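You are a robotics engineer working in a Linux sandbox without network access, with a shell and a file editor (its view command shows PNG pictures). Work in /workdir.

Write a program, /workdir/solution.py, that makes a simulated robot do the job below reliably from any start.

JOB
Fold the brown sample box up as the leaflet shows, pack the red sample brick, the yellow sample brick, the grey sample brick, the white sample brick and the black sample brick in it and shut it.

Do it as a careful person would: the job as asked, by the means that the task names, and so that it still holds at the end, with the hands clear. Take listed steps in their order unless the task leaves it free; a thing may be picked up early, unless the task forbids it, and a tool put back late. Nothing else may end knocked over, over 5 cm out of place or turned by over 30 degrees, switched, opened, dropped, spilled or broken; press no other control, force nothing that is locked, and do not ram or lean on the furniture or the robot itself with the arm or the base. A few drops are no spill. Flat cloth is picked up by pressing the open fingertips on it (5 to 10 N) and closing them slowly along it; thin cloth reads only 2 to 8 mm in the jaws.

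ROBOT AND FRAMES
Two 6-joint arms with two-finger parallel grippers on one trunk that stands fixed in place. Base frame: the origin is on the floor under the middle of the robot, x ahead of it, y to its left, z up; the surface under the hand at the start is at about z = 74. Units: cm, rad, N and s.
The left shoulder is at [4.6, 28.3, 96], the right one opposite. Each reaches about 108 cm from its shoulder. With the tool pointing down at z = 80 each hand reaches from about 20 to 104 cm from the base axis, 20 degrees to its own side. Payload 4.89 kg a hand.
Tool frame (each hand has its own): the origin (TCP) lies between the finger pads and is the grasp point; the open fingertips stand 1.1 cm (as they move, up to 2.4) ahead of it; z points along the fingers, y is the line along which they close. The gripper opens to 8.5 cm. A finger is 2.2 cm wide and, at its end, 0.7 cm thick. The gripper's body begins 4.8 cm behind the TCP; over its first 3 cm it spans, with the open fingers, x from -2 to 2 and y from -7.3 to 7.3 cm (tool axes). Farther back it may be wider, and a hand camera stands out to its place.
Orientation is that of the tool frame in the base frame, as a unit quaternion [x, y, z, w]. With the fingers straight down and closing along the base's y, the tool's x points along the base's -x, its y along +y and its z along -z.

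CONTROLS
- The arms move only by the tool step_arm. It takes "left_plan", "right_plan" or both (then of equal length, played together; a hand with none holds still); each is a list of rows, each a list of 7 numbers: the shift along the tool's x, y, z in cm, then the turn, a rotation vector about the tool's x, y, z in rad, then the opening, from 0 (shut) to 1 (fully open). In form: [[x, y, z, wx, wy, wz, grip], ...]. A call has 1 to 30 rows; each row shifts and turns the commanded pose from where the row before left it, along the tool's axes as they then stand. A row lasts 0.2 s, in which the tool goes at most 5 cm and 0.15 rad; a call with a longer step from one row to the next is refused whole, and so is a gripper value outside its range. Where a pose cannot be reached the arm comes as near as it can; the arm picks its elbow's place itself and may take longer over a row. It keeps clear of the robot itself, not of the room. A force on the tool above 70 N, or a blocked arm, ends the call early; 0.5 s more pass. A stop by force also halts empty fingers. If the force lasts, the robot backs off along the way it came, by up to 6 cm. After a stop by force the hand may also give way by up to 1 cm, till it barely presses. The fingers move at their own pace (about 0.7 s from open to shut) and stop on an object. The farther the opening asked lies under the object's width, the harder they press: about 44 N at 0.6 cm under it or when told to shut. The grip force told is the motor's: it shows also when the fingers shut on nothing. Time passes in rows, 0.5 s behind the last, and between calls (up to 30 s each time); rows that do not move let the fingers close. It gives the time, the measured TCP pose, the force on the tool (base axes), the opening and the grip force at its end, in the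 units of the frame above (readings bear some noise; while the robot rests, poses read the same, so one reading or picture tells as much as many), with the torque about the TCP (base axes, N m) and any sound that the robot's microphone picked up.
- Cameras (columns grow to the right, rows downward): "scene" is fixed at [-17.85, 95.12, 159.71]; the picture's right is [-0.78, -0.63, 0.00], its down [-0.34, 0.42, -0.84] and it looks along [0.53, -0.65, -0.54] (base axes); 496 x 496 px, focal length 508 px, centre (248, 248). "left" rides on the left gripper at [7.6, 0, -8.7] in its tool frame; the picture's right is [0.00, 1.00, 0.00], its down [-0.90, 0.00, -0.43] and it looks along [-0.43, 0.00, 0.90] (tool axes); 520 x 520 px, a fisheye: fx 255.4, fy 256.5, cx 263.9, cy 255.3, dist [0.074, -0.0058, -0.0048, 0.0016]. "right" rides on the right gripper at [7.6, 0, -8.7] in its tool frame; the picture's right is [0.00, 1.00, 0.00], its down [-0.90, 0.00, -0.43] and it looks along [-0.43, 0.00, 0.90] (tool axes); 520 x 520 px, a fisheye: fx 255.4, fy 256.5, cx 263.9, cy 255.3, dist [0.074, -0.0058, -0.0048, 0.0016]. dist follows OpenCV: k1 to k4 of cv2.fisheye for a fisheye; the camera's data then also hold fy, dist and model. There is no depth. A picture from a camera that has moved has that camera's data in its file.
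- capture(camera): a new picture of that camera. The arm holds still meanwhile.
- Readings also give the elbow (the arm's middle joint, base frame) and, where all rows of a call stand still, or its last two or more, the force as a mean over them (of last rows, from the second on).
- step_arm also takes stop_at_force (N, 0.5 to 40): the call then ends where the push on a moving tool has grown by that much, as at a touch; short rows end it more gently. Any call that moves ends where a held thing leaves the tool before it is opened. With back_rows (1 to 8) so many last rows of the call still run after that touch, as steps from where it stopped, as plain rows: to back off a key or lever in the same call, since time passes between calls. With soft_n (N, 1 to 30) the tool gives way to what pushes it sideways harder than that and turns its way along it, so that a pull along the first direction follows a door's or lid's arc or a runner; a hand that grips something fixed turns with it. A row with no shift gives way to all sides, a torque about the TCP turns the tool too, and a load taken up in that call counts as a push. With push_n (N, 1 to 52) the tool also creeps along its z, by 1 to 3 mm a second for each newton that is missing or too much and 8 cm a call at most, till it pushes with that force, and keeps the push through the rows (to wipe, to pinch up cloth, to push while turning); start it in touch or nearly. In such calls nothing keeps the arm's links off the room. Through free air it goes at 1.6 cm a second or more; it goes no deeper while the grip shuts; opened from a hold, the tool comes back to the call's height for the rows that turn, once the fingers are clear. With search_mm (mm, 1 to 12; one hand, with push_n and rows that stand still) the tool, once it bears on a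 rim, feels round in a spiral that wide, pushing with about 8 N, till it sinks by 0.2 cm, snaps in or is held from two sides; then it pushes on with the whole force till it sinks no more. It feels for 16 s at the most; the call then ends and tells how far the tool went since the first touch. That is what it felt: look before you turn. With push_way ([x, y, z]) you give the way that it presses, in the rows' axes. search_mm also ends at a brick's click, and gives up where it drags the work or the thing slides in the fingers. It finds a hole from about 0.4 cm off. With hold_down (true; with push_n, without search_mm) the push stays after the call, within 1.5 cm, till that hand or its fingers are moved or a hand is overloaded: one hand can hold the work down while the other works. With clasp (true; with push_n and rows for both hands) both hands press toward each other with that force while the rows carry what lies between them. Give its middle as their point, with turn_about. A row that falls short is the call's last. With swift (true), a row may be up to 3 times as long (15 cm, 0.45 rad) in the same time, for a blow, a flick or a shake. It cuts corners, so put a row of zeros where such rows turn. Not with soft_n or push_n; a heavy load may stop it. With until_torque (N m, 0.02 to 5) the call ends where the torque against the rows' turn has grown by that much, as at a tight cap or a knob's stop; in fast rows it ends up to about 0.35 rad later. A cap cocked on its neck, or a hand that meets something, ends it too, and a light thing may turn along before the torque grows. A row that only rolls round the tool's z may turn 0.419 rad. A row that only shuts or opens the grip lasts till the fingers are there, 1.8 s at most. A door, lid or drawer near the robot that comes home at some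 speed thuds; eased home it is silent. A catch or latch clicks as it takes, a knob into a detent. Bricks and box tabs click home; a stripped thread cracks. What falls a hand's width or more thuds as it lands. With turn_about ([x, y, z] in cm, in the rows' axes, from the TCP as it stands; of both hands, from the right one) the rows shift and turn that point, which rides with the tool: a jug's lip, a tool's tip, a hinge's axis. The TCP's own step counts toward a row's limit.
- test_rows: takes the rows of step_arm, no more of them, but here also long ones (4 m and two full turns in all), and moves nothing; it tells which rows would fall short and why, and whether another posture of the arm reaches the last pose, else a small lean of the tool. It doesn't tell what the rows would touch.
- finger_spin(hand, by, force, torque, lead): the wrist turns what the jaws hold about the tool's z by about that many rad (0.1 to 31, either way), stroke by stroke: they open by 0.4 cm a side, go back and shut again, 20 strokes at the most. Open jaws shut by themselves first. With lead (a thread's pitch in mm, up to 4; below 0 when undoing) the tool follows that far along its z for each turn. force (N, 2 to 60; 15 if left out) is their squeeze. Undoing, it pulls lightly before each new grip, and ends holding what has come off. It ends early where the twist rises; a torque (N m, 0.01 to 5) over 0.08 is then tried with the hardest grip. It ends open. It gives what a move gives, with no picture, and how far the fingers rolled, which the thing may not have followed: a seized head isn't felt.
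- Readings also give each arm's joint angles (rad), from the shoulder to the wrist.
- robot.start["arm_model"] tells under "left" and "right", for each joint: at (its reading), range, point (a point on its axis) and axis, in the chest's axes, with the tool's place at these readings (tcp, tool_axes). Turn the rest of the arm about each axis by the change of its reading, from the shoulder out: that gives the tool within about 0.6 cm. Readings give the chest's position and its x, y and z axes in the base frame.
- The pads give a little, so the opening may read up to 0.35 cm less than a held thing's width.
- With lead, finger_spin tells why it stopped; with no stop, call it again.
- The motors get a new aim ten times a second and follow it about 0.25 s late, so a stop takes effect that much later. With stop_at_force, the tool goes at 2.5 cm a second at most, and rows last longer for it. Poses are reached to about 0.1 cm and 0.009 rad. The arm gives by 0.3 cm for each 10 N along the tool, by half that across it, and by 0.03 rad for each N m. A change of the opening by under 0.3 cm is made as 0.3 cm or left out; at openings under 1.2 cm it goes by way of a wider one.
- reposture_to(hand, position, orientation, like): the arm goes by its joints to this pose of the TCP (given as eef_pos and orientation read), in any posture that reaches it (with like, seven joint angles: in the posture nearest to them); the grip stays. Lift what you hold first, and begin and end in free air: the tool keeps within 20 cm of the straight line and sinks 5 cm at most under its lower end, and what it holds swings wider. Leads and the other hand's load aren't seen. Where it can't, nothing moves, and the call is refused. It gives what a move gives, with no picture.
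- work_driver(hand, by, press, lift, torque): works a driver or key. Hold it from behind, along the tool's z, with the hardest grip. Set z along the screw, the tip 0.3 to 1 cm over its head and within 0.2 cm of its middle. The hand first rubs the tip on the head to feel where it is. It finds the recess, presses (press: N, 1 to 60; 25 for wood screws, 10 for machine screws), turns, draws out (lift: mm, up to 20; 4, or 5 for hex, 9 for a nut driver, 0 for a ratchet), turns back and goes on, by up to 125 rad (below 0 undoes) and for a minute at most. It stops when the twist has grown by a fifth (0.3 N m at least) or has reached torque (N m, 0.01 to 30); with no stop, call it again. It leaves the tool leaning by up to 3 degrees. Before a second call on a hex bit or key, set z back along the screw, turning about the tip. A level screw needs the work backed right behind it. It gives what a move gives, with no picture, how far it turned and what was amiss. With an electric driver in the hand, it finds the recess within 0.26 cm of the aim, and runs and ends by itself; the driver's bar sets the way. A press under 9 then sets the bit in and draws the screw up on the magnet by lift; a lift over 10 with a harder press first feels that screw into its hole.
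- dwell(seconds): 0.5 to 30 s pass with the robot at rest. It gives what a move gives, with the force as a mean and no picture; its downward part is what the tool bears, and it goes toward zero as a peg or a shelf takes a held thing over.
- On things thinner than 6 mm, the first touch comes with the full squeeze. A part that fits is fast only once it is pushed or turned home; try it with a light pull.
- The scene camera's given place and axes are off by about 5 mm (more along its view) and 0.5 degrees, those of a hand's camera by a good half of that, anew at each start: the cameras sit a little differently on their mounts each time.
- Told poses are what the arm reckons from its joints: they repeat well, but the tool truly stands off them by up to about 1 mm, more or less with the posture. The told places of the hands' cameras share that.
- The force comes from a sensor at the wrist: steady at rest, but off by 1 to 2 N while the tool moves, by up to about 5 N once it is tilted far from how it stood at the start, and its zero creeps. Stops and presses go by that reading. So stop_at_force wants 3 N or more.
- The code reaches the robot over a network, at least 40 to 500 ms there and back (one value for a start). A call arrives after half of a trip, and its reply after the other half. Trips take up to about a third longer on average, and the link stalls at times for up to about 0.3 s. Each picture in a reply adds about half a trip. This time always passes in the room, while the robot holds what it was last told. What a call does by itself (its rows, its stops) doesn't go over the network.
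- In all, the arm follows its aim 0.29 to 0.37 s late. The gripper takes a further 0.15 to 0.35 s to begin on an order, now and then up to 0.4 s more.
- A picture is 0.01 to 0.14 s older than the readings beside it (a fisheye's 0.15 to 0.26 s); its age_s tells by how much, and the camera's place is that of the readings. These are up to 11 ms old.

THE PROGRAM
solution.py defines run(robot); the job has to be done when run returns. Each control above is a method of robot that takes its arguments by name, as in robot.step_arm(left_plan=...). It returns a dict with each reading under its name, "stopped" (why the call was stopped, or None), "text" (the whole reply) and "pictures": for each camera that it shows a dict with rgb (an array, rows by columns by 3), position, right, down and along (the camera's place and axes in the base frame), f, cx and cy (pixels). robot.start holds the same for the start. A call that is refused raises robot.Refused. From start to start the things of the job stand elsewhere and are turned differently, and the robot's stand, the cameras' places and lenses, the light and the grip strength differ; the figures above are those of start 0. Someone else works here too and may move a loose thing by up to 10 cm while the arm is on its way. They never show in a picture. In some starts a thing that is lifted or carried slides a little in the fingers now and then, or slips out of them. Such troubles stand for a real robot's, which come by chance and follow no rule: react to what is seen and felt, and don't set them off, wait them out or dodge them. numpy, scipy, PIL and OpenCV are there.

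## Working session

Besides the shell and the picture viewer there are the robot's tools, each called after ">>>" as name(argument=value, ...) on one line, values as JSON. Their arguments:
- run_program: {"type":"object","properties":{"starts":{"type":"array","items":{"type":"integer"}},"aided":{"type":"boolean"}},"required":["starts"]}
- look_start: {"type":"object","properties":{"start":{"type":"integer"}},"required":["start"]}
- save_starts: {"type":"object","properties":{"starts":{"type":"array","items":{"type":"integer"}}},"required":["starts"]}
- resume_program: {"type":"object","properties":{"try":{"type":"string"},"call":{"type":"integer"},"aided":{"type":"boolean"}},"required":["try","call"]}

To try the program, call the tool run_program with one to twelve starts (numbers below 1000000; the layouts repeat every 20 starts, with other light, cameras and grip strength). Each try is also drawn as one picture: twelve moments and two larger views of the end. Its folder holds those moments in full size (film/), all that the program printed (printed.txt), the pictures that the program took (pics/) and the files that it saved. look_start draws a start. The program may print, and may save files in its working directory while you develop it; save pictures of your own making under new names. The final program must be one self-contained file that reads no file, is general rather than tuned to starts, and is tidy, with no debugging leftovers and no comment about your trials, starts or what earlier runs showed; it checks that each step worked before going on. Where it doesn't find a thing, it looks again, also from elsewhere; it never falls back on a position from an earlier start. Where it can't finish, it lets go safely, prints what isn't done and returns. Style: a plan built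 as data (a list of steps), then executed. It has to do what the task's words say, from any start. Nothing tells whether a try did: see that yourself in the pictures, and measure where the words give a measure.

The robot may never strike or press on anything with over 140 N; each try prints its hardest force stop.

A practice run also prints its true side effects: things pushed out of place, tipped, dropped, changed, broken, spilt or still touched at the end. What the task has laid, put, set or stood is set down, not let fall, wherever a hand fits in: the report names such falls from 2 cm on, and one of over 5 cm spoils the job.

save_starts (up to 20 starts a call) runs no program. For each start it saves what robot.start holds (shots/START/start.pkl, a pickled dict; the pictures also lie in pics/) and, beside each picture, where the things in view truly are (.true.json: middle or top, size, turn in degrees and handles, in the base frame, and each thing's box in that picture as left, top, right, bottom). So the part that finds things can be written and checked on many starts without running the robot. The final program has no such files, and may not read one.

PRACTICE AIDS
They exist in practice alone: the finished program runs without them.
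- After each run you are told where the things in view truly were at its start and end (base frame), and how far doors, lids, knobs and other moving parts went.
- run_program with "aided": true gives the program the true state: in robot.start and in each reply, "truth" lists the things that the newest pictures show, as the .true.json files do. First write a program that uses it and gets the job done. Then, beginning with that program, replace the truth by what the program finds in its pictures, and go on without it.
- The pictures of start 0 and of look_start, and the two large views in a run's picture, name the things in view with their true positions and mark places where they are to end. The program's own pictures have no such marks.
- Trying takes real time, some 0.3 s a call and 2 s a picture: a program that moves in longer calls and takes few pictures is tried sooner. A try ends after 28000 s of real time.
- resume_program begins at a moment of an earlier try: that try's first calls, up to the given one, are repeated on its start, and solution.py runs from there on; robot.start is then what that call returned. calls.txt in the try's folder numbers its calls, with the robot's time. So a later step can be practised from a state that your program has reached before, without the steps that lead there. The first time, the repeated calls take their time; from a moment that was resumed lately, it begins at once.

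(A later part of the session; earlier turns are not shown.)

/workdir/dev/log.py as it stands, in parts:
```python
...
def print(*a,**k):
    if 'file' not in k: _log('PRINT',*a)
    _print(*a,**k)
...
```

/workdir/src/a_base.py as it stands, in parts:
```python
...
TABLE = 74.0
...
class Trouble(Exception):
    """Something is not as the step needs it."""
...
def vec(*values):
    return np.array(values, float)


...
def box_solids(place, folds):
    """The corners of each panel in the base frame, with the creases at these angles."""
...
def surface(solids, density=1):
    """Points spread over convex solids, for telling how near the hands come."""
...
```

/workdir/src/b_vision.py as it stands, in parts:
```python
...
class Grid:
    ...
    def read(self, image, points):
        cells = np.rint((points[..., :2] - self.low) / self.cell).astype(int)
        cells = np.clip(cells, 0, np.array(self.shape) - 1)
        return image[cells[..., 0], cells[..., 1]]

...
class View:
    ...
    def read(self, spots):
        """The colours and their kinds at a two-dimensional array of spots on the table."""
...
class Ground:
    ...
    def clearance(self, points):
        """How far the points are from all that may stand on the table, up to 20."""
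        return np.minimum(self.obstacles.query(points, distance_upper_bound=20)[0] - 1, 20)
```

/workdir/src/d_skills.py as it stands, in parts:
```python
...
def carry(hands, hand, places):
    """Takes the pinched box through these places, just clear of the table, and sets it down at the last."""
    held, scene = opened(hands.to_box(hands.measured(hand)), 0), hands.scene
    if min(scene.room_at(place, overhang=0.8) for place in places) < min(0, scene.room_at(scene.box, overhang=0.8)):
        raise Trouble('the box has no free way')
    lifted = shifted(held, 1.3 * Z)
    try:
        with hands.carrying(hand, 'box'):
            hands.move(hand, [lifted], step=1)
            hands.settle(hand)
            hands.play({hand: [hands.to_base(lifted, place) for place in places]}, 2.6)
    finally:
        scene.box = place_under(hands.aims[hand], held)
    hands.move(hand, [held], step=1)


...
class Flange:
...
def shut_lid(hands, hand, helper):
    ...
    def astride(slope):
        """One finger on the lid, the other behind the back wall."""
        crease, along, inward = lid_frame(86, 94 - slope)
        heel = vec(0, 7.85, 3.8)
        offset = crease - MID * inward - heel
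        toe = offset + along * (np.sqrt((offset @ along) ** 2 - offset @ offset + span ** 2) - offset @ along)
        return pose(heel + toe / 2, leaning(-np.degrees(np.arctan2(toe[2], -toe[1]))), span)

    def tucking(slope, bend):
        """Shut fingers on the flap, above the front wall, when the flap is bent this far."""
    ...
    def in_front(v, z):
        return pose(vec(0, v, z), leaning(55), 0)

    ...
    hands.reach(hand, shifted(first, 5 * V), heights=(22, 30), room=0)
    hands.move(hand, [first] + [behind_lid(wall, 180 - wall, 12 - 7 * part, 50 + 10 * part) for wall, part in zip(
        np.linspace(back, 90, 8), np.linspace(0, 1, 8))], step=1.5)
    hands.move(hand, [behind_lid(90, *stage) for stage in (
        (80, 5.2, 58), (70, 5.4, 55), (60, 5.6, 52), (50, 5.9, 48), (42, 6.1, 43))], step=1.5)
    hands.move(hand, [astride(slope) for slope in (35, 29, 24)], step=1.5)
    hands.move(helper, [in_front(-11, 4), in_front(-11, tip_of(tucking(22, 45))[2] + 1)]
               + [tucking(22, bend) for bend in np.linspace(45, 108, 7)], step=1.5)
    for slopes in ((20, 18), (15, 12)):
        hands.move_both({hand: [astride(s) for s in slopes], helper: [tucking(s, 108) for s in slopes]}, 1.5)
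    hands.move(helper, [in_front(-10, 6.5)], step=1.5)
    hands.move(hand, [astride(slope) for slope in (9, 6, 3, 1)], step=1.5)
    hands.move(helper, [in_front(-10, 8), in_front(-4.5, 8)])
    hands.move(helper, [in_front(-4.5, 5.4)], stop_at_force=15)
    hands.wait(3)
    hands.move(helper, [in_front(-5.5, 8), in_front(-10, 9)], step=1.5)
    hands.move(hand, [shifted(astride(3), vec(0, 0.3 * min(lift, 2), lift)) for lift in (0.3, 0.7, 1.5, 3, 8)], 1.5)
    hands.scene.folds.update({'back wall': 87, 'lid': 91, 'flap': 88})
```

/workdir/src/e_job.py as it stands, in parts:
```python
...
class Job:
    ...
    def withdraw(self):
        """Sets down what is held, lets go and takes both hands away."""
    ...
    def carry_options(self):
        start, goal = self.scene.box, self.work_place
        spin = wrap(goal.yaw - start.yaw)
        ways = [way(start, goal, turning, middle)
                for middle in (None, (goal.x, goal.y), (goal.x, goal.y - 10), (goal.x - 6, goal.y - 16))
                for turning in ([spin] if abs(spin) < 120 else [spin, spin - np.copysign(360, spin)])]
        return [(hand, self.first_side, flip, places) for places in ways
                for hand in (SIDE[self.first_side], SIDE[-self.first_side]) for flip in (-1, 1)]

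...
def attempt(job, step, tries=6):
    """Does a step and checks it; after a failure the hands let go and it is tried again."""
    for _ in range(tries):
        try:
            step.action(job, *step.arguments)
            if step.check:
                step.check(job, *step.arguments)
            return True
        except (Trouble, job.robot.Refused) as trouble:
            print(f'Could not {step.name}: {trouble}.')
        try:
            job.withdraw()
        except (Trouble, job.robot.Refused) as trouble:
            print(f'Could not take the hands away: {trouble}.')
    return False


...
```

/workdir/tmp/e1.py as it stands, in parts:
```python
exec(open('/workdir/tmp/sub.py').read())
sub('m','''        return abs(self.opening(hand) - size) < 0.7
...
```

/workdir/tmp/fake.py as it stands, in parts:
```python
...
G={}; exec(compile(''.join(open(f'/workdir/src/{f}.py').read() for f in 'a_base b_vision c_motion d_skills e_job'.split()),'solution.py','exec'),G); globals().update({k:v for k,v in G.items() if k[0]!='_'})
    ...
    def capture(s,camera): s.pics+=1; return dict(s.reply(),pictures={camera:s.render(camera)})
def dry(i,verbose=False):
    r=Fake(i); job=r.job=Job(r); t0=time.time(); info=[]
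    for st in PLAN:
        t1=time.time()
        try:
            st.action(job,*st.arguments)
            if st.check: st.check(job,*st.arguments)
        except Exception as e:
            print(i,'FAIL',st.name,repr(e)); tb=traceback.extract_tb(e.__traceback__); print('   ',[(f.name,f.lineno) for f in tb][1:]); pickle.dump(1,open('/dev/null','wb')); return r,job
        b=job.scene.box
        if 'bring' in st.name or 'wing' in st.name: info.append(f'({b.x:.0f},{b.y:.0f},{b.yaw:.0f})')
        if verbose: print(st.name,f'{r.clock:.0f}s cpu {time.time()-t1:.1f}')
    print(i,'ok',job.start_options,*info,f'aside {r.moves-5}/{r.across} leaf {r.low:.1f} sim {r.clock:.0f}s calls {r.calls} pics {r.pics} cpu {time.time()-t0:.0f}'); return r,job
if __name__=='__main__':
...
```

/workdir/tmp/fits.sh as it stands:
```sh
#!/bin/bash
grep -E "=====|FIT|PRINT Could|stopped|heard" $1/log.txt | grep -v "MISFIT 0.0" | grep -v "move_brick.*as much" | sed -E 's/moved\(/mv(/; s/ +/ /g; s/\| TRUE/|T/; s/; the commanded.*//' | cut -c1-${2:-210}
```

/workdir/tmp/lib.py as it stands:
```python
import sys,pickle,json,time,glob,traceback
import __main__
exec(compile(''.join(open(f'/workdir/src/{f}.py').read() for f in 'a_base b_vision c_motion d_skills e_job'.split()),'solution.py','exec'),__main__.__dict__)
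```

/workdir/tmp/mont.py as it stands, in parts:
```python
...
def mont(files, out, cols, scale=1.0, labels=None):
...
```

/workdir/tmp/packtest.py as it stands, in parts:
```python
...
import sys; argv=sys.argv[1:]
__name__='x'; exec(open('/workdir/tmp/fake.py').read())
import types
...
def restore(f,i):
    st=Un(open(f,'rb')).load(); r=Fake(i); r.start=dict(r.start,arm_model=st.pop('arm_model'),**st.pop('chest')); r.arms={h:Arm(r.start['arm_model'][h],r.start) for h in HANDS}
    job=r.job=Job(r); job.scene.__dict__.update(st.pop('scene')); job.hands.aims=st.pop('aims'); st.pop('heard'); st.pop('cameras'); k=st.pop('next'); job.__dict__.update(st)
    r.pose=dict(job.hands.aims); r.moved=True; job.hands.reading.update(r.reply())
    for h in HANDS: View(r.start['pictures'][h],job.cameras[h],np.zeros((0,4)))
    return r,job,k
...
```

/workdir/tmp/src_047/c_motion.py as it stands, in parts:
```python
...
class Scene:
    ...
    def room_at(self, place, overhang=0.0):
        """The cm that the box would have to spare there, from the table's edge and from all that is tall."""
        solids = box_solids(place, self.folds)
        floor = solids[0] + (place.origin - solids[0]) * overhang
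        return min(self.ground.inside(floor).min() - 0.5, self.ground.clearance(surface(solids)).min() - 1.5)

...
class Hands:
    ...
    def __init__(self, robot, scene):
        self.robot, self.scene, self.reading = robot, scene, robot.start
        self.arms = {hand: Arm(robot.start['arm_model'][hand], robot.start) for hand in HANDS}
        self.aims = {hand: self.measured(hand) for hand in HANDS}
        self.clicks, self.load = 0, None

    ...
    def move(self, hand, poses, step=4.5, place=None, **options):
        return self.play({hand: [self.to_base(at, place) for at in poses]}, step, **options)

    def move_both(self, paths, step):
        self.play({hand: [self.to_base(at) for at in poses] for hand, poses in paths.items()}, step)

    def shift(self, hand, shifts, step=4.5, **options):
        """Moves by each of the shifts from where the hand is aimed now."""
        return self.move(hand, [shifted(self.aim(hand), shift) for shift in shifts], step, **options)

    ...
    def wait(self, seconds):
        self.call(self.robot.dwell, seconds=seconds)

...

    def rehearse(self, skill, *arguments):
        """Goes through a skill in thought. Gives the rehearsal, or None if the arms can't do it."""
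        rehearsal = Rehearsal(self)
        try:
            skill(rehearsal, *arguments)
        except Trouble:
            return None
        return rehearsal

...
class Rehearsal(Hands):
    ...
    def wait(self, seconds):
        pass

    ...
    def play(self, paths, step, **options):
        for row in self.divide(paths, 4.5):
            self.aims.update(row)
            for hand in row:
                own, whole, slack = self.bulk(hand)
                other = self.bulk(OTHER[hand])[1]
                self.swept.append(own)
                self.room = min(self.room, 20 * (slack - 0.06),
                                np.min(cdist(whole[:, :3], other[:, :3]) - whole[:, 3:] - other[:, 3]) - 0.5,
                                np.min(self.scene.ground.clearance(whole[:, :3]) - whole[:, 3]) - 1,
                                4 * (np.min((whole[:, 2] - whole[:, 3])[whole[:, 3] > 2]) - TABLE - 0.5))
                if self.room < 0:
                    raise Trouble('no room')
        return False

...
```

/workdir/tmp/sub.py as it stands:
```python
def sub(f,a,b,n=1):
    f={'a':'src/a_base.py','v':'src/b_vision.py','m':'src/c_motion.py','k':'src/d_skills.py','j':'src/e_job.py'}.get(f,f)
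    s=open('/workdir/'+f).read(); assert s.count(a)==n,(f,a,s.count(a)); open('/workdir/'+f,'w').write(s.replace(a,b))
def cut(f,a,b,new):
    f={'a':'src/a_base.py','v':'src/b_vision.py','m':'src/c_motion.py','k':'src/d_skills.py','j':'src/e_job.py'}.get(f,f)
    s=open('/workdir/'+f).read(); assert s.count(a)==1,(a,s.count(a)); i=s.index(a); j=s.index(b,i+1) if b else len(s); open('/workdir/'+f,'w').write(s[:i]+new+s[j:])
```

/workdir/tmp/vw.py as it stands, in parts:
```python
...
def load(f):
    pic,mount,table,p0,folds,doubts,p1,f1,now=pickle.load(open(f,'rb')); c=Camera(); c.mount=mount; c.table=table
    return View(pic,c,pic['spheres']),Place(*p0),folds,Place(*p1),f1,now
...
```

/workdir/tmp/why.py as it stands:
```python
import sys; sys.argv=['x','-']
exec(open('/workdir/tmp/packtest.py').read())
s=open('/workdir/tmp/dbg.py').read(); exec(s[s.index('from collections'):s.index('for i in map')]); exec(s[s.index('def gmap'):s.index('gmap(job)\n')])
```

```bash
cd /workdir; for s in 27 22; do echo "--- $s"; sed -n '/===== fold the flap in/,$p' runs/048_start$s/log.txt | grep -E "FIT|PRINT|shut_lid:|shut_lid>move_both|stopped|heard" | grep -v "MISFIT 0.0" | sed -E 's/ +/ /g; s/Fw=89 Iw=95 LBe=93 LFe=93//; s/RBe=93 RFe=93//; s/; the commanded.*//' | cut -c1-250; done; cat tmp/mont.py; ls runs/048_start27/pics | tail -8
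```

```text
--- 27
[577 1103s] FIT (47.45,-11.02,-147.3) moved([ 0.07 -0.04],-1.1) err([-0.16 0.2 ],0.3,t0) agree 96 Bw=33 Fl=56  Ls=93 Lw=91  Rs=91 Rw=88 Wt=84 | TRUE Fw=90 Iw=92 LBe=92 LFe=90 Ls=90 RBe=93 RFe=90 Rs=89 Wt=89
[586 1119s] FIT (47.53,-11.25,-147.3) moved([0.06 0.23],0.1) err([-0.22 -0.03],0.3,t0) agree 112 Bw=32 Fl=61  Ls=92 Lw=91  Rs=91 Rw=86 Wt=84 | TRUE Fw=89 Iw=91 LBe=92 LFe=90 Ls=90 RBe=93 RFe=90 Rs=89 Wt=88
[593 1132s] shut_lid>shut_lid:1280 l:[ 0.02 -7.9 3.1 ] F[1. 1. 2.] w0.00 r1 
[596 1140s] shut_lid>shut_lid:1283 r:[-0.03 9.51 7.19] F[ 1. -0. 2.] w6.51 r20 
[597 1142s] shut_lid>shut_lid:1285 r:[-0.06 5.41 7.08] F[1. 2. 2.] w6.59 r5 
[598 1144s] shut_lid>shut_lid:1287 r:[-0.03 5.17 5.79] F[-0. 2. 3.] w6.51 r3 
[599 1148s] shut_lid>shut_lid:1288 l:[ 0.02 -5.75 6.55] F[ 0. -2. 3.] w0.00 r17 
[600 1149s] shut_lid>shut_lid>move_both:695 l:[ 0. -5.87 6. ] F[ 1. -1. 3.] w0.00 r2 r:[-0.05 4.96 5.42] F[-1. 2. 2.] w6.51 r2 
[601 1150s] shut_lid>shut_lid>move_both:695 l:[ 0.01 -6.13 5.84] F[ 1. -2. 0.] w0.00 r2 r:[-0.08 4.85 5.37] F[1. 2. 5.] w6.56 r2 
[602 1152s] shut_lid>shut_lid:1292 l:[ -0.02 -10.02 6.53] F[1. 2. 1.] w0.00 r3 
[603 1154s] shut_lid>shut_lid:1293 r:[-0.11 4.5 5.69] F[ 2. -4. 25.] w7.05 r4 
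[604 1157s] shut_lid>shut_lid:1294 l:[-0.06 -5.04 8.19] F[ -0. -16. 5.] w0.00 r3 
[605 1158s] shut_lid>shut_lid:1295 l:[-0. -5.23 8. ] F[ 1. -4. 2.] w0.00 r1 stop_at_force=15 stopped in row 1 (left hand): the force on the tool changed by as much as was asked
[607 1163s] shut_lid>shut_lid:1297 l:[-0.05 -8.37 8.69] F[1. 1. 1.] w0.00 r5 stopped in row 4 (right hand): the held thing left the tool
[608 1164s] shut_lid>shut_lid:1297 l:[ 0.03 -9.95 9. ] F[1. 2. 1.] w0.00 r1 
[609 1167s] shut_lid>shut_lid:1298 r:[-0.13 5.65 13.43] F[-0. 1. 0.] w6.40 r9 
[617 1183s] FIT (48.04,-11.88,-147.0) moved([-0.09 0.81],0.3) err([-0.18 0.02],-0.0,t0) agree 202 Bw=56 Fl=88  Ls=95 Lw=99 Lid=41  Rs=92 Rw=89 Wt=84 | TRUE Fw=89 Iw=90 Lid=46 Fl=57 RBe=91 RFe=90 Rw=87 Rs=89 Wt=89
[617 1183s] PRINT Could not shut the lid: the lid stands open by 84 degrees.
[624 1194s] FIT (47.93,-12.02,-147.1) moved([0.17 0.06],-0.1) err([-0.35 -0.04],0.1,t0) agree 165 Bw=52 Fl=60  Ls=90 Lw=92 Lid=46  Rs=93 Rw=89 Wt=84 | TRUE Iw=90 LBe=90 LFe=90 Lw=89 Ls=90 Lid=46 Fl=57 Rw=87 Wt=89
[630 1208s] shut_lid>shut_lid:1280 l:[-0.02 -7.94 2.96] F[1. 1. 1.] w0.00 r1 
[633 1216s] shut_lid>shut_lid:1283 r:[0.07 9.43 7.04] F[ 0. -0. 2.] w6.45 r19 
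[634 1218s] shut_lid>shut_lid:1285 r:[-0.02 5.35 6.82] F[-1. 1. 2.] w6.45 r5 
[635 1220s] shut_lid>shut_lid:1287 r:[0. 5.06 5.55] F[ 0. -1. 3.] w6.45 r3 
[636 1224s] shut_lid>shut_lid:1288 l:[-0.03 -5.85 6.55] F[ 0. -3. 3.] w0.00 r17 
[637 1226s] shut_lid>shut_lid>move_both:695 l:[-0.05 -5.92 5.96] F[ 1. -3. 3.] w0.00 r2 r:[-0.01 4.98 5.22] F[2. 3. 1.] w6.48 r2 
[638 1227s] shut_lid>shut_lid>move_both:695 l:[-0.03 -6.1 5.78] F[ 1. -2. 0.] w0.00 r2 r:[0.02 4.92 5.16] F[1. 4. 4.] w6.51 r2 
[639 1228s] shut_lid>shut_lid:1292 l:[-0.06 -9.98 6.53] F[2. 1. 1.] w0.00 r3 
[640 1230s] shut_lid>shut_lid:1293 r:[-0.04 4.61 4.45] F[-0. 1. 3.] w6.45 r4 
[641 1231s] shut_lid>shut_lid:1294 l:[-0.05 -4.5 8.02] F[1. 1. 1.] w0.00 r3 
[642 1233s] shut_lid>shut_lid:1295 l:[-0.05 -4.51 5.45] F[1. 2. 3.] w0.00 r1 stop_at_force=15 
[644 1238s] shut_lid>shut_lid:1297 l:[-0.02 -9.98 8.98] F[1. 1. 2.] w0.00 r6 
[645 1241s] shut_lid>shut_lid:1298 r:[-0. 5.22 12.47] F[-0. -0. 1.] w6.40 r9 
[653 1256s] FIT (48.14,-11.99,-147.2) moved([-0.2 0.09],-0.1) err([-0.09 -0.04],0.2,t0) agree 174 Bw=91 Fl=88  Ls=93 Lw=89 Lid=90  Rs=96 Rw=87 Wt=84 | TRUE Fw=89 Iw=90 Lid=93 Fl=87 RBe=89 RFe=90 Rw=88 Rs=89 Wt=89
[656 1262s] PRINT The box is folded, packed and shut.
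[656 1262s] PRINT 656 calls, 1262 s, real 2433 s; Bw=88 Fw=89 Iw=90 LBe=90 LFe=90 Lw=89 Ls=90 Lid=93 Fl=87 RBe=89 RFe=90 Rw=88 Rs=89 Wt=89
--- 22
[531 955s] FIT (53.54,-11.02,-147.3) moved([0.14 0. ],-0.6) err([-0.02 0.46],-0.7,t0) agree 86 Bw=36 Fl=54  Ls=91 Lw=94  Rs=92 Rw=89 Wt=84 | TRUE Fw=90 Iw=92 LBe=93 LFe=90 Ls=90 RBe=94 RFe=90 Rs=89 Wt=89
[540 969s] FIT (53.66,-11.18,-147.8) moved([-0.02 0.2 ],-0.5) err([0.09 0.21],-0.2,t0) agree 93 Bw=36 Fl=59  Ls=92 Lw=93  Rs=91 Rw=89 Wt=84 | TRUE Fw=89 Iw=90 LBe=93 LFe=90 Ls=90 RBe=94 RFe=90 Rs=89 Wt=89
[547 982s] shut_lid>shut_lid:1280 l:[-0.06 -7.84 2.97] F[-1. -1. 3.] w0.00 r1 
[550 990s] shut_lid>shut_lid:1283 r:[-0.01 9.48 7.11] F[-1. 0. 2.] w6.51 r20 
[551 992s] shut_lid>shut_lid:1285 r:[-0.04 5.33 7.07] F[0. 2. 2.] w6.62 r5 
[552 994s] shut_lid>shut_lid:1287 r:[-0.06 5.17 5.73] F[-1. 1. 2.] w6.51 r3 
[553 998s] shut_lid>shut_lid:1288 l:[-0.03 -5.73 6.59] F[-1. -4. 6.] w0.00 r17 
[554 999s] shut_lid>shut_lid>move_both:695 l:[-0.06 -5.79 5.9 ] F[-0. -4. 5.] w0.00 r2 r:[-0.06 4.98 5.44] F[-0. 2. -0.] w6.55 r2 
[555 1000s] shut_lid>shut_lid>move_both:695 l:[-0.03 -6.02 5.8 ] F[-1. -3. 3.] w0.00 r2 r:[-0.04 4.89 5.35] F[1. 1. 5.] w6.59 r2 
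[556 1001s] shut_lid>shut_lid:1292 l:[ 0.03 -9.9 6.51] F[-2. -1. 2.] w0.00 r3 
[557 1003s] shut_lid>shut_lid:1293 r:[-0.14 4.68 5.46] F[ 3. 2. 17.] w6.99 r4 
[558 1006s] shut_lid>shut_lid:1294 l:[ 0.01 -5.12 8.27] F[ -1. -23. 8.] w0.00 r3 
[559 1008s] shut_lid>shut_lid:1295 l:[ 0. -5.3 5.53] F[-1. -8. 5.] w0.00 r1 stop_at_force=15 stopped in row 1 (right hand): the held thing left the tool
[560 1009s] shut_lid>shut_lid:1295 l:[-0.01 -4.86 5.41] F[ -2. -18. 5.] w0.00 r1 stop_at_force=15 
[562 1013s] shut_lid>shut_lid:1297 l:[-0.01 -6.44 8.3 ] F[-1. -1. 3.] w0.00 r6 stopped in row 4 (right hand): the held thing left the tool
[563 1014s] shut_lid>shut_lid:1297 l:[ 0.02 -9.95 9.03] F[-1. -1. 3.] w0.00 r2 
[564 1017s] shut_lid>shut_lid:1298 r:[-0.11 5.83 13.06] F[-0. -1. -0.] w6.47 r9 
[572 1031s] FIT (54.04,-11.59,-147.7) moved([-0.1 0.55],0.0) err([0.11 0.3 ],-0.3,t0) agree 138 Bw=88 Fl=88  Ls=92 Lw=96 Lid=87  Rs=88 Rw=90 Wt=84 | TRUE Fw=89 Iw=90 Lid=88 Fl=90 RBe=89 RFe=90 Rw=88 Rs=89 Wt=89
[572 1031s] PRINT Could not shut the lid: the lid stands open by 5 degrees.
[579 1043s] FIT (54.17,-11.47,-147.6) moved([-0.18 -0.03],0.1) err([0.29 0.33],-0.4,t0) agree 146 Bw=88 Fl=88  Ls=94 Lw=98 Lid=90  Rs=88 Rw=90 Wt=84 | TRUE Fw=89 Iw=90 LBe=89 LFe=90 Lw=90 Ls=90 Lid=88 Fl=90 Wt=89
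[585 1056s] shut_lid>shut_lid:1280 l:[-0.01 -7.98 3.04] F[-1. -1. 4.] w0.00 r1 
[588 1062s] shut_lid>shut_lid:1283 r:[-0.02 9.47 7.1 ] F[-0. -0. 1.] w6.47 r13 
[589 1065s] shut_lid>shut_lid:1285 r:[0.05 5.31 6.89] F[-1. 2. 2.] w6.51 r5 
[590 1066s] shut_lid>shut_lid:1287 r:[0.03 5.05 5.56] F[-0. -1. 0.] w6.47 r3 
[591 1070s] shut_lid>shut_lid:1288 l:[ 0.02 -5.74 6.62] F[-1. -2. 4.] w0.00 r17 
[592 1072s] shut_lid>shut_lid>move_both:695 l:[-0.01 -5.84 5.93] F[-1. -1. 4.] w0.00 r2 r:[-0.02 4.86 5.37] F[-0. -1. 0.] w6.47 r2 
[593 1073s] shut_lid>shut_lid>move_both:695 l:[ 0.01 -6.09 5.92] F[-1. -0. 4.] w0.00 r2 r:[0.07 4.76 5.07] F[-0. -0. -0.] w6.47 r2 
[594 1074s] shut_lid>shut_lid:1292 l:[ 0.01 -9.99 6.52] F[-2. 0. 4.] w0.00 r3 
[595 1076s] shut_lid>shut_lid:1293 r:[-0.04 4.58 4.49] F[-0. -0. 1.] w6.47 r4 
[596 1077s] shut_lid>shut_lid:1294 l:[ 0.06 -4.5 8.06] F[-1. -0. 4.] w0.00 r3 
[597 1079s] shut_lid>shut_lid:1295 l:[ 0. -4.55 5.49] F[-0. -1. 5.] w0.00 r1 stop_at_force=15 
[599 1084s] shut_lid>shut_lid:1297 l:[ 0. -9.96 9.02] F[-1. -1. 3.] w0.00 r6 
[600 1087s] shut_lid>shut_lid:1298 r:[ 0.09 5.18 12.61] F[-0. -0. -1.] w6.47 r9 
[608 1102s] FIT (53.84,-11.30,-147.6) moved([ 0.19 -0.32],-0.0) err([0.11 0.29],0.6,t0) agree 180 Bw=88 Fl=88  Ls=92 Lw=81 Lid=92  Rs=88 Rw=90 Wt=84 | TRUE Fw=89 Iw=90 Lid=93 Fl=87 RBe=89 RFe=90 Rw=88 Rs=89 Wt=89
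[611 1108s] PRINT The box is folded, packed and shut.
[611 1108s] PRINT 611 calls, 1108 s, real 2210 s; Bw=87 Fw=89 Iw=90 LBe=89 LFe=90 Lw=90 Ls=90 Lid=93 Fl=87 RBe=89 RFe=90 Rw=88 Rs=89 Wt=89
import sys, cv2, numpy as np
def mont(files, out, cols, scale=1.0, labels=None):
    ims=[cv2.imread(f) if isinstance(f,str) else f for f in files]
    ims=[cv2.resize(i,None,fx=scale,fy=scale,interpolation=cv2.INTER_AREA if scale<1 else cv2.INTER_CUBIC) for i in ims]
    h=max(i.shape[0] for i in ims); w=max(i.shape[1] for i in ims)
    rows=(len(ims)+cols-1)//cols
    M=np.zeros((rows*h,cols*w,3),np.uint8)
    for k,i in enumerate(ims):
        r,c=divmod(k,cols); M[r*h:r*h+i.shape[0],c*w:c*w+i.shape[1]]=i
        cv2.putText(M,str(labels[k]) if labels else str(k),(c*w+4,r*h+16),0,0.55,(0,255,255),2)
    cv2.imwrite(out,M)
if __name__=='__main__':
    import os
    fs=sys.argv[4:]
    mont(fs,sys.argv[1],int(sys.argv[2]),float(sys.argv[3]),[os.path.basename(f)[:-4] for f in fs])
643_right.json
643_right.png
675_right.json
675_right.png
682_right.json
682_right.png
712_right.json
712_right.png
```

```bash
cd /workdir && export OMP_NUM_THREADS=1; for d in runs/04[678]_*; do grep -E "shut_lid>shut_lid:" $d/log.txt | grep " r:" | grep " r4 " | sed -E 's/.*r:\[(.*)\] F\[(.*)\] w([0-9.]+).*/\1 | \2 | \3/' | tr -s ' '| tr '\n' ';'; echo; done | paste - - - | cut -c1-220;  python3 - <<'E'
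exec(open('/workdir/tmp/lib.py').read())
for d in sorted(glob.glob('/workdir/runs/04[678]_*')):
    last=None; out=[]
    for f in sorted(glob.glob(d+'/fit_*.pkl')):
        t=pickle.load(open(f,'rb'))[-1].get('leaflet')
        if t:
            k=(*t['centre'][:2],t['yaw'])
            if k!=last: out.append((f[-7:-4],k) if last is None else (lf,'->',f[-7:-4],k))
            last=k; lf=f[-7:-4]
    if len(out)>1: print(d[-12:],out)
E
```

```text
-0.08 4.68 4.46 | -1. 2. 3. | 6.53;	0.14 4.62 4.57 | 1. 1. 2. | 6.51;	-0.13 4.68 4.52 | -1. 2. 3. | 6.52;
-0.06 4.71 4.49 | -1. -1. 0. | 6.48;	-0.08 4.84 4.44 | -1. 2. 3. | 6.51;	-0.03 4.55 4.55 | 0. 0. 3. | 6.53;
-0.16 4.69 5.14 | -1. 2. 10. | 7.11; 0.04 5.3 12.59 | 0. 0. -0. | 6.54;-0.08 4.7 4.48 | 0. 2. 2. | 6.54;		
-0.06 4.81 4.42 | 1. 2. 2. | 6.51;	0.05 4.6 4.68 | 0. 3. 4. | 6.52;-0.07 4.64 4.52 | -0. 2. 3. | 6.52;	-0.04 4.71 4.37 | 2. 1. 3. | 6.48;
-0.08 4.6 4.5 | 1. 2. 2. | 6.51;	-0.01 4.64 4.55 | -1. 2. 1. | 6.52;	-0.06 4.7 4.34 | 1. 1. 0. | 6.48;
0.05 4.73 4.53 | -2. 1. 1. | 6.53;	-0.02 4.58 4.51 | 0. 1. 1. | 6.47;	0.06 4.75 4.56 | -0. 2. 1. | 6.53;
-0.14 4.68 5.46 | 3. 2. 17. | 6.99;-0.04 4.58 4.49 | -0. -0. 1. | 6.47;	0.03 4.59 4.59 | 0. 1. 3. | 6.51;	-0.07 4.77 4.53 | -0. 1. 2. | 6.51;
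-0.11 4.5 5.69 | 2. -4. 25. | 7.05;-0.04 4.61 4.45 | -0. 1. 3. | 6.45;	-0.08 4.75 4.58 | -0. 2. 2. | 6.53;	-0.08 4.64 4.45 | 0. 3. 3. | 6.52;
-0.08 4.6 4.5 | -0. 2. 2. | 6.51;	-0.04 4.72 4.5 | 2. 2. 3. | 6.53;	0.04 4.68 4.54 | -1. 2. 2. | 6.53;
```

```bash
cd /workdir && ls runs/048_start31/film runs/048_start31/pics | head -40; grep "=====" runs/048_start31/log.txt | cut -c1-70; python3 - <<'E'
import cv2,glob,numpy as np
fs=sorted(glob.glob('/workdir/runs/048_start31/film/*.png')); print(fs, cv2.imread(fs[0]).shape)
E
```

```text
runs/048_start31/film:
00_0s.png
01_37s.png
02_77s.png
03_130s.png
04_188s.png
05_266s.png
06_370s.png
07_513s.png
08_671s.png
09_827s.png
10_972s.png
11_1096s.png

runs/048_start31/pics:
000_left.json
000_left.png
000_right.json
000_right.png
000_scene.json
000_scene.png
001_left.json
001_left.png
002_right.json
002_right.png
014_left.json
014_left.png
019_left.json
019_left.png
024_left.json
024_left.png
029_left.json
029_left.png
036_right.json
036_right.png
041_right.json
041_right.png
046_right.json
046_right.png
051_right.json
[0 0s] ===== find the blank and the bricks
[64 94s] ===== fold one side wall up
[132 224s] ===== bring the blank in front of the robot
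[156 265s] ===== fold the other side wall up
[187 326s] ===== fold the left front ear in
[216 386s] ===== fold the left back ear in
[229 414s] ===== fold the right front ear in
[262 478s] ===== fold the right back ear in
[275 506s] ===== fold the front wall up and over, and click its tabs h
[307 568s] ===== fold the back wall up
[320 596s] ===== pack the red brick
[357 660s] ===== pack the yellow brick
[386 708s] ===== pack the grey brick
[431 766s] ===== pack the white brick
[463 816s] ===== pack the black brick
[492 864s] ===== fold the left wing in
[526 930s] ===== fold the right wing in
[555 995s] ===== fold the flap in
[566 1018s] ===== shut the lid
[605 1091s] ===== take the hands away
['/workdir/runs/048_start31/film/00_0s.png', '/workdir/runs/048_start31/film/01_37s.png', '/workdir/runs/048_start31/film/02_77s.png', '/workdir/runs/048_start31/film/03_130s.png', '/workdir/runs/048_start31/film/04_188s.png', '/workdir/runs/048_start31/film/05_266s.png', '/workdir/runs/048_start31/film/06_370s.png', '/workdir/runs/048_start31/film/07_513s.png', '/workdir/runs/048_start31/film/08_671s.png', '/workdir/runs/048_start31/film/09_827s.png', '/workdir/runs/048_start31/film/10_972s.png', '/workdir/runs/048_start31/film/11_1096s.png'] (400, 640, 3)
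```

View /workdir/runs/048_start31/film.png

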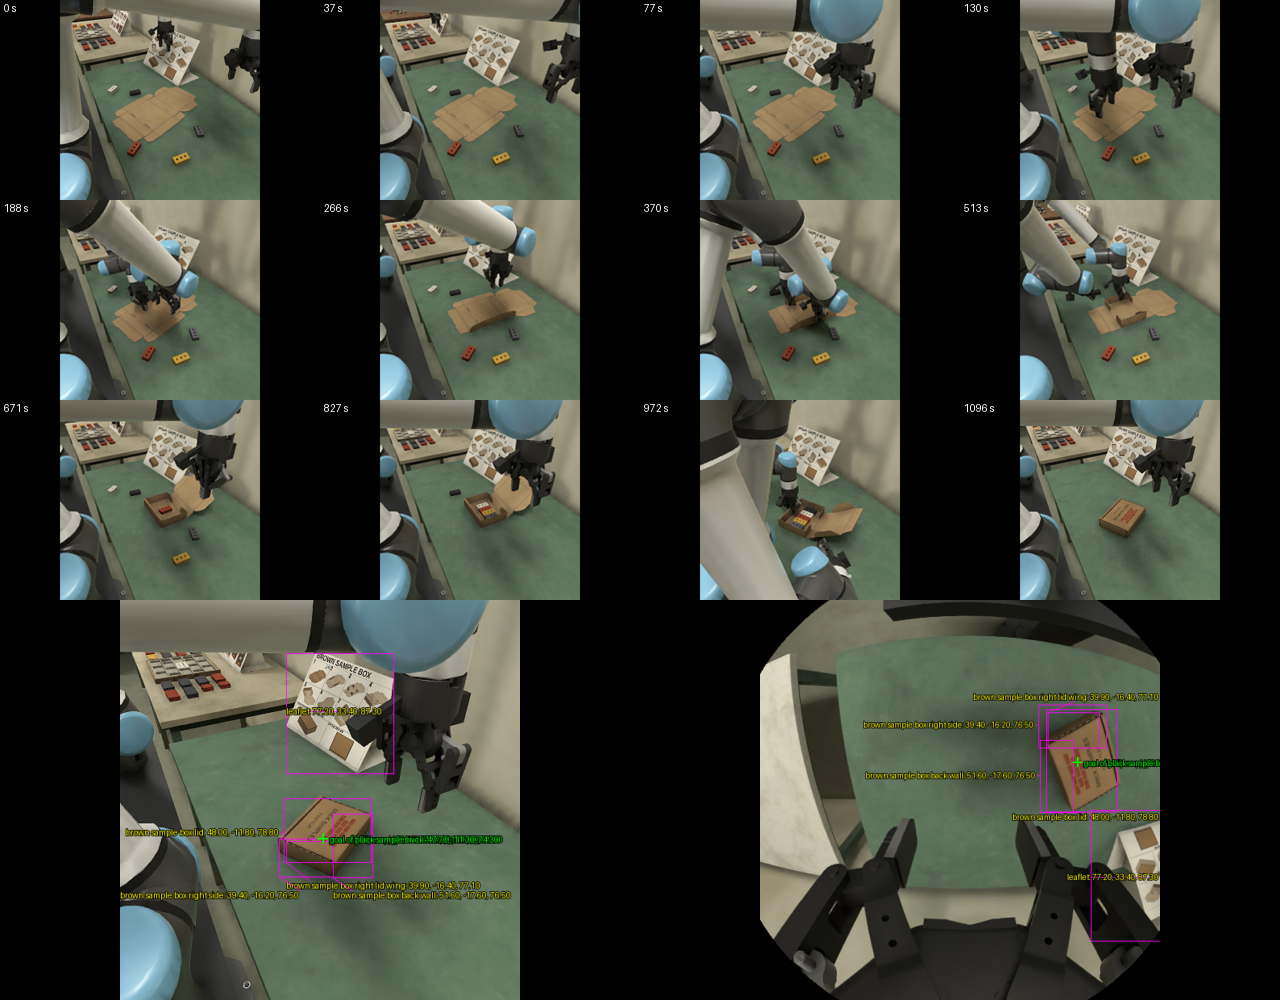

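```bash
cd /workdir && python3 - <<'E'
import cv2,glob,numpy as np,sys
sys.path.insert(0,'tmp'); from mont import mont
fs=sorted(glob.glob('/workdir/runs/048_start31/film/*.png'))
ims=[cv2.imread(f)[120:230,300:430] for f in fs]
mont([np.vstack([i,np.clip(128+3*(i.astype(int)-ims[0]),0,255).astype(np.uint8)]) for i in ims],'tmp/m.png',6,2,[f[-9:-4] for f in fs])
E
sed -n '/===== bring the blank/,/===== fold the other/p' runs/048_start31/log.txt | grep -E "FIT|carry" | cut -c1-170
```

```text
[143 244s]   FIT (43.55,-4.13,-72.9) moved([-0.03 -0.02],-0.0) err([0.08 0.02],-0.1,t0) agree 124 Rs=84 | TRUE RBe=-6 RFe=-6 Rs=84
[143 244s]   MISFIT 0.0
[148 254s] bring_to_work_place>move_blank>carry:967  r:[9.62 2.08 2.06] F[-0. -0.  0.] w0.29 r2 
[149 255s] bring_to_work_place>move_blank>carry:969  r:[13.74  5.7   2.05] F[-1. -0. -0.] w0.29 r4 
[150 256s] bring_to_work_place>move_blank>carry:972  r:[9.59 2.11 0.77] F[0. 0. 1.] w0.29 r2 
[156 265s]   FIT (51.11,-5.88,-90.4) moved([-0.12  0.11],-0.4) err([ 0.02 -0.01],0.4,t0) agree 122 Rs=84 | TRUE RBe=-6 RFe=-6 Rs=84
[156 265s]   MISFIT 0.0
```

View /workdir/tmp/m.png

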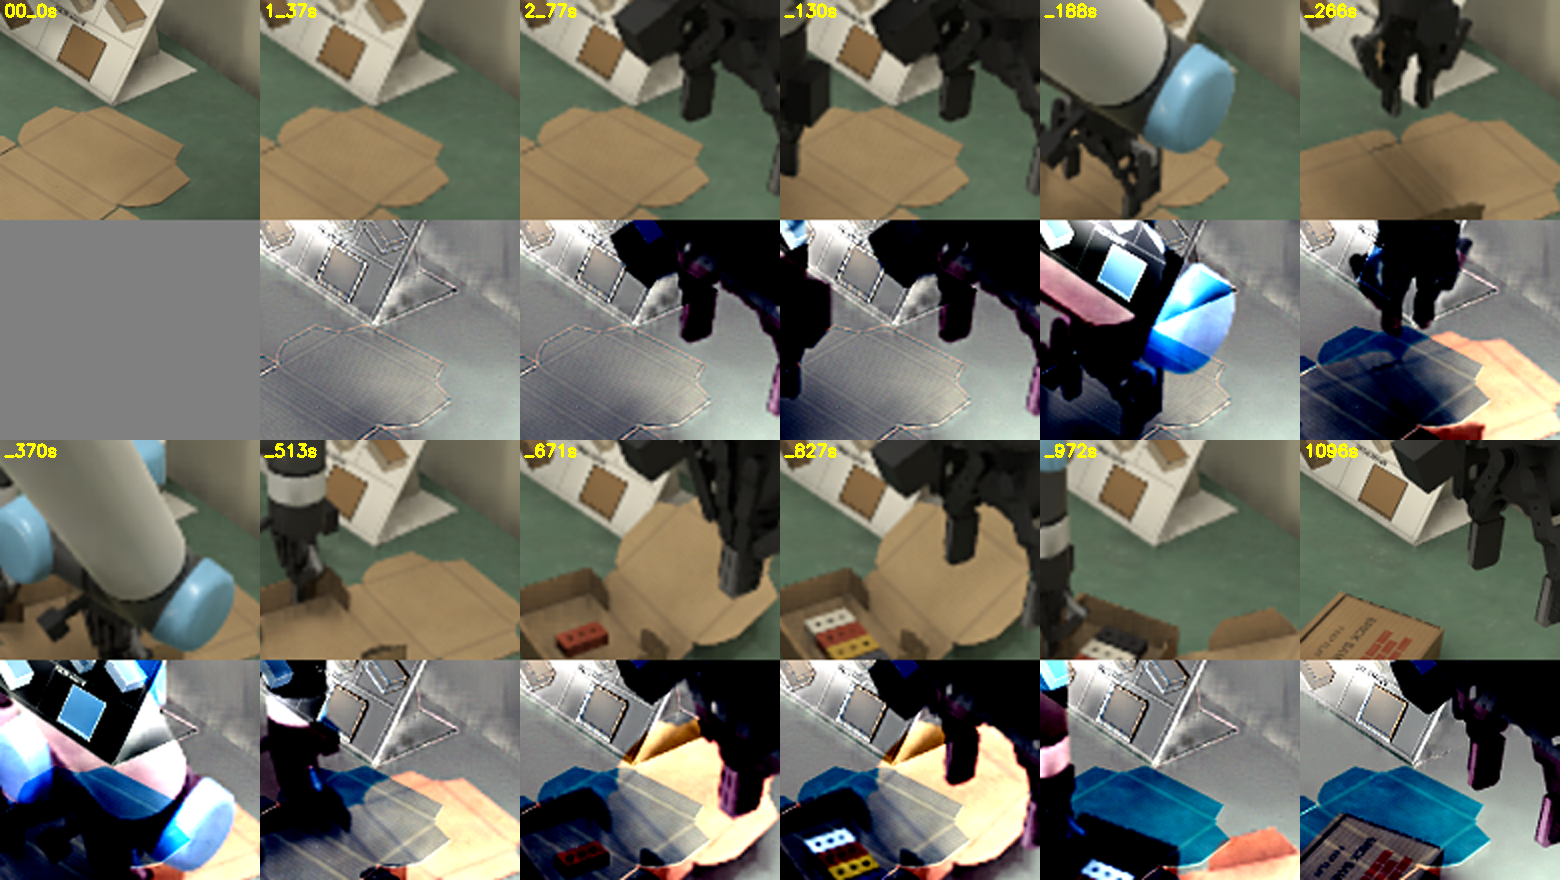

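```bash
cd /workdir && export OMP_NUM_THREADS=1; python3 - <<'E'
exec(open('/workdir/tmp/sub.py').read())
sub('k',"""    if min(scene.room_at(place, overhang=0.8) for place in places) < min(0, scene.room_at(scene.box, overhang=0.8)):
        raise Trouble('the box has no free way')
""","""    rooms = [scene.room_at(place, overhang=0.8) for place in [scene.box] + places]
    hands.need_room((min(rooms[1:]) - min(0, rooms[0])) / 2)
""")
sub('m',"""    def rehearse(self, skill, *arguments):""",'''    def need_room(self, cm):
        """Notes the least room that was to spare; less than none is trouble."""
        self.room = min(self.room, cm)
        if cm < 0:
            raise Trouble('there is no room')

    def rehearse(self, skill, *arguments):''')
sub('m',"self.clicks, self.load = 0, None","self.clicks, self.load, self.room = 0, None, np.inf")
cut('m',"                self.room = min(self.room, 20 *","        return False","""                self.need_room(min(20 * (slack - 0.06),
                                   np.min(cdist(whole[:, :3], other[:, :3]) - whole[:, 3:] - other[:, 3]) - 0.5,
                                   np.min(self.scene.ground.clearance(whole[:, :3]) - whole[:, 3]) - 1,
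                                   4 * (np.min((whole[:, 2] - whole[:, 3])[whole[:, 3] > 2]) - TABLE - 0.5)))
""")
sub('j',"""                for middle in (None, (goal.x, goal.y), (goal.x, goal.y - 10), (goal.x - 6, goal.y - 16))
""","""                for middle in (None, (goal.x, goal.y), (start.x, start.y), (goal.x, goal.y - 10),
                               (goal.x - 6, goal.y - 16))
""")
cut('k',"    for slopes in ((20, 18), (15, 12)):","    hands.scene.folds.update({'back wall': 87","""    for slopes in ((20, 18), (15, 12), (10, 8)):
        hands.move_both({hand: [astride(s) for s in slopes], helper: [tucking(s, 108) for s in slopes]}, 1.5)
    hands.move(helper, [in_front(-10, 6.5), in_front(-10, 8)], step=1.5)
    jammed = hands.move(hand, [astride(slope) for slope in (6, 3, 1)], stop_at_force=12)
    if not jammed:
        hands.move(helper, [in_front(-4.5, 8)])
        hands.move(helper, [in_front(-4.5, 5.4)], stop_at_force=15)
        hands.wait(3)
        hands.move(helper, [in_front(-5.5, 8), in_front(-10, 9)], step=1.5)
    hands.shift(hand, [vec(0, 0.3 * min(lift, 2), lift) for lift in (0.5, 0.9, 1.7, 3, 8)], step=1.5)
""")
sub('tmp/fake.py',"def dry(i,verbose=False):","""_carry=carry
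def carry2(hands,hand,places):
    if not isinstance(hands,Rehearsal):
        r=hands.robot; r.near=min(getattr(r,'near',99),min(r.leafpts.query(surface(box_solids(p,hands.scene.folds),3))[0].min() for p in places))
    return _carry(hands,hand,places)
G['carry']=carry2
def dry(i,verbose=False):""")
sub('tmp/fake.py',"leaf {r.low:.1f}","leaf {r.low:.1f} box-leaf {r.near:.1f}")
E
(python3 tmp/fake.py 0 1 2 3 4 5 6 7 8 9 > tmp/p1.txt 2>&1 &); python3 tmp/fake.py 10 11 12 13 14 15 16 17 18 19 > tmp/p2.txt 2>&1; sleep 25; cat tmp/p1.txt tmp/p2.txt
```

```text
0 ok (1, 'left', 0, 40, 1) (51,-2,-90) (55,0,-180) (47,-11,-150) aside 2/0 leaf 4.5 box-leaf 4.9 sim 987s calls 504 pics 57 cpu 36
1 ok (1, 'right', 0, 0, 1) (51,2,-90) (55,0,-180) (47,-11,-150) aside 4/0 leaf 4.9 box-leaf 11.4 sim 1065s calls 537 pics 60 cpu 39
2 ok (1, 'left', 0, 0, -1) (51,2,-90) (55,0,-180) (53,-11,-150) aside 1/0 leaf 4.1 box-leaf 4.2 sim 978s calls 490 pics 56 cpu 33
3 ok (1, 'left', 0, 0, -1) (51,-10,-90) (55,0,-180) (47,-11,-150) aside 3/0 leaf 4.5 box-leaf 8.4 sim 1010s calls 516 pics 58 cpu 32
4 ok (1, 'left', 0, 0, -1) (51,2,-90) (55,0,-180) (47,-11,-150) aside 2/0 leaf 7.9 box-leaf 6.6 sim 1003s calls 508 pics 57 cpu 33
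5 ok (1, 'left', 0, 0, 1) (51,-2,-90) (55,0,180) (47,-11,-150) aside 3/0 leaf 3.8 box-leaf 4.7 sim 1049s calls 522 pics 58 cpu 34
6 ok (1, 'left', 0, 0, 1) (51,2,-90) (55,0,-180) (47,-11,-150) aside 2/0 leaf 11.8 box-leaf 5.9 sim 1011s calls 506 pics 57 cpu 33
7 ok (-1, 'right', 0, 40, 1) (51,-30,-114) (51,-6,180) (47,-11,-150) aside 3/0 leaf 2.7 box-leaf 5.1 sim 1048s calls 531 pics 58 cpu 54
8 ok (1, 'left', 0, 0, 1) (51,-2,-90) (55,0,-180) (47,-11,-150) aside 3/0 leaf 8.9 box-leaf 15.0 sim 1012s calls 518 pics 58 cpu 33
9 ok (1, 'left', 0, 0, -1) (51,-6,-90) (55,0,-180) (47,-11,-150) aside 2/0 leaf 5.2 box-leaf 5.5 sim 994s calls 502 pics 57 cpu 31
10 ok (1, 'left', 0, 0, 1) (51,2,-90) (55,0,-180) (47,-11,-150) aside 4/0 leaf 7.0 box-leaf 4.3 sim 1053s calls 535 pics 59 cpu 33
11 ok (1, 'left', 0, 0, -1) (51,-6,-90) (55,0,-180) (47,-11,-150) aside 3/0 leaf 4.8 box-leaf 1.8 sim 1053s calls 536 pics 59 cpu 47
12 ok (-1, 'right', 0, 0, 1) (51,-2,-90) (55,0,-180) (47,-11,-150) aside 0/0 leaf 4.9 box-leaf 7.0 sim 952s calls 475 pics 55 cpu 31
13 ok (1, 'left', 0, 0, 1) (51,2,-90) (55,0,180) (47,-11,-150) aside 2/0 leaf 7.2 box-leaf 10.2 sim 994s calls 505 pics 57 cpu 30
14 ok (-1, 'left', 0, 0, 1) (55,-22,-90) (55,0,-180) (47,-11,-150) aside 2/0 leaf 10.9 box-leaf 4.0 sim 999s calls 502 pics 57 cpu 34
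15 ok (1, 'right', 0, 0, 1) (51,-6,-90) (55,0,-180) (47,-11,-150) aside 5/0 leaf 6.6 box-leaf 4.2 sim 1073s calls 545 pics 60 cpu 33
16 ok (1, 'left', 0, 0, 1) (51,-6,-90) (55,0,-180) (47,-11,-150) aside 2/0 leaf 7.2 box-leaf 6.2 sim 1002s calls 504 pics 57 cpu 31
17 ok (-1, 'left', 0, 40, 1) (51,-2,-90) (55,0,-180) (47,-11,-150) aside 3/0 leaf 9.2 box-leaf 5.1 sim 1038s calls 526 pics 58 cpu 42
18 ok (-1, 'left', 0, 0, 1) (51,-2,-90) (55,0,-180) (47,-11,-150) aside 3/0 leaf 3.8 box-leaf 5.5 sim 1059s calls 530 pics 58 cpu 44
19 ok (1, 'left', 0, 0, 1) (51,2,-90) (55,0,-180) (47,-11,-150) aside 3/0 leaf 8.5 box-leaf 8.0 sim 1017s calls 518 pics 58 cpu 30
```

```bash
cd /workdir && export OMP_NUM_THREADS=1; timeout 500 python3 - <<'E'
exec(open('/workdir/tmp/why.py').read())
r,job,k=restore(glob.glob('/workdir/runs/048_start31/state_01_*')[0],11); sc=job.scene; job.withdraw()
print(sc.room_at(sc.box,0.8))
for o in job.carry_options():
    rh=job.hands.rehearse(move_blank,*o)
    print(o[:3],len(o[3]),rh and round(rh.room,2), np.array([sc.room_at(p,0.8) for p in o[3]]).round(1) if o[:3]==('right',1,-1) else '', np.array([r.leafpts.query(surface(box_solids(p,sc.folds),3))[0].min() for p in o[3]]).round(1) if o[:3]==('right',1,-1) else '')
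E
```

```text
-1.6164358074377103
('right', 1, -1) 4 0.5 [ 0.1 -0.6  0.3  2.5] [1.2 0.4 2.  4. ]
('right', 1, 1) 4 None  
('left', 1, -1) 4 0.5  
('left', 1, 1) 4 0.5  
('right', 1, -1) 6 None [-1.6 -1.5 -2.2 -1.8  0.2  2.5] [0.1 0.2 0.2 0.  2.1 4. ]
('right', 1, 1) 6 None  
('left', 1, -1) 6 None  
('left', 1, 1) 6 None  
('right', 1, -1) 6 0.99 [0.4 2.1 2.  1.4 1.9 2.5] [1.8 3.1 3.  2.8 3.4 4. ]
('right', 1, 1) 6 None  
('left', 1, -1) 6 0.99  
('left', 1, 1) 6 0.99  
('right', 1, -1) 12 0.88 [0.1 2.4 2.9 4.1 6.1 8.1 9.3 9.9 9.9 7.5 5.  2.5] [ 1.6  3.5  3.8  5.3  7.6  9.8 12.  14.  11.5  9.   6.5  4. ]
('right', 1, 1) 12 None  
('left', 1, -1) 12 0.88  
('left', 1, 1) 12 0.88  
('right', 1, -1) 18 0.85 [ 0.1  2.3  4.5  6.7  8.2  9.9 11.7 13.6 14.8 15.3 15.9 15.  13.9 11.6  9.4  7.1  4.8  2.5] [ 1.5  3.7  6.   7.8  9.2 10.9 12.8 14.7 16.  17.8 20.  17.7 15.4 13.1 10.9  8.6  6.3  4. ]
('right', 1, 1) 18 None  
('left', 1, -1) 18 0.85  
('left', 1, 1) 18 0.85  
```

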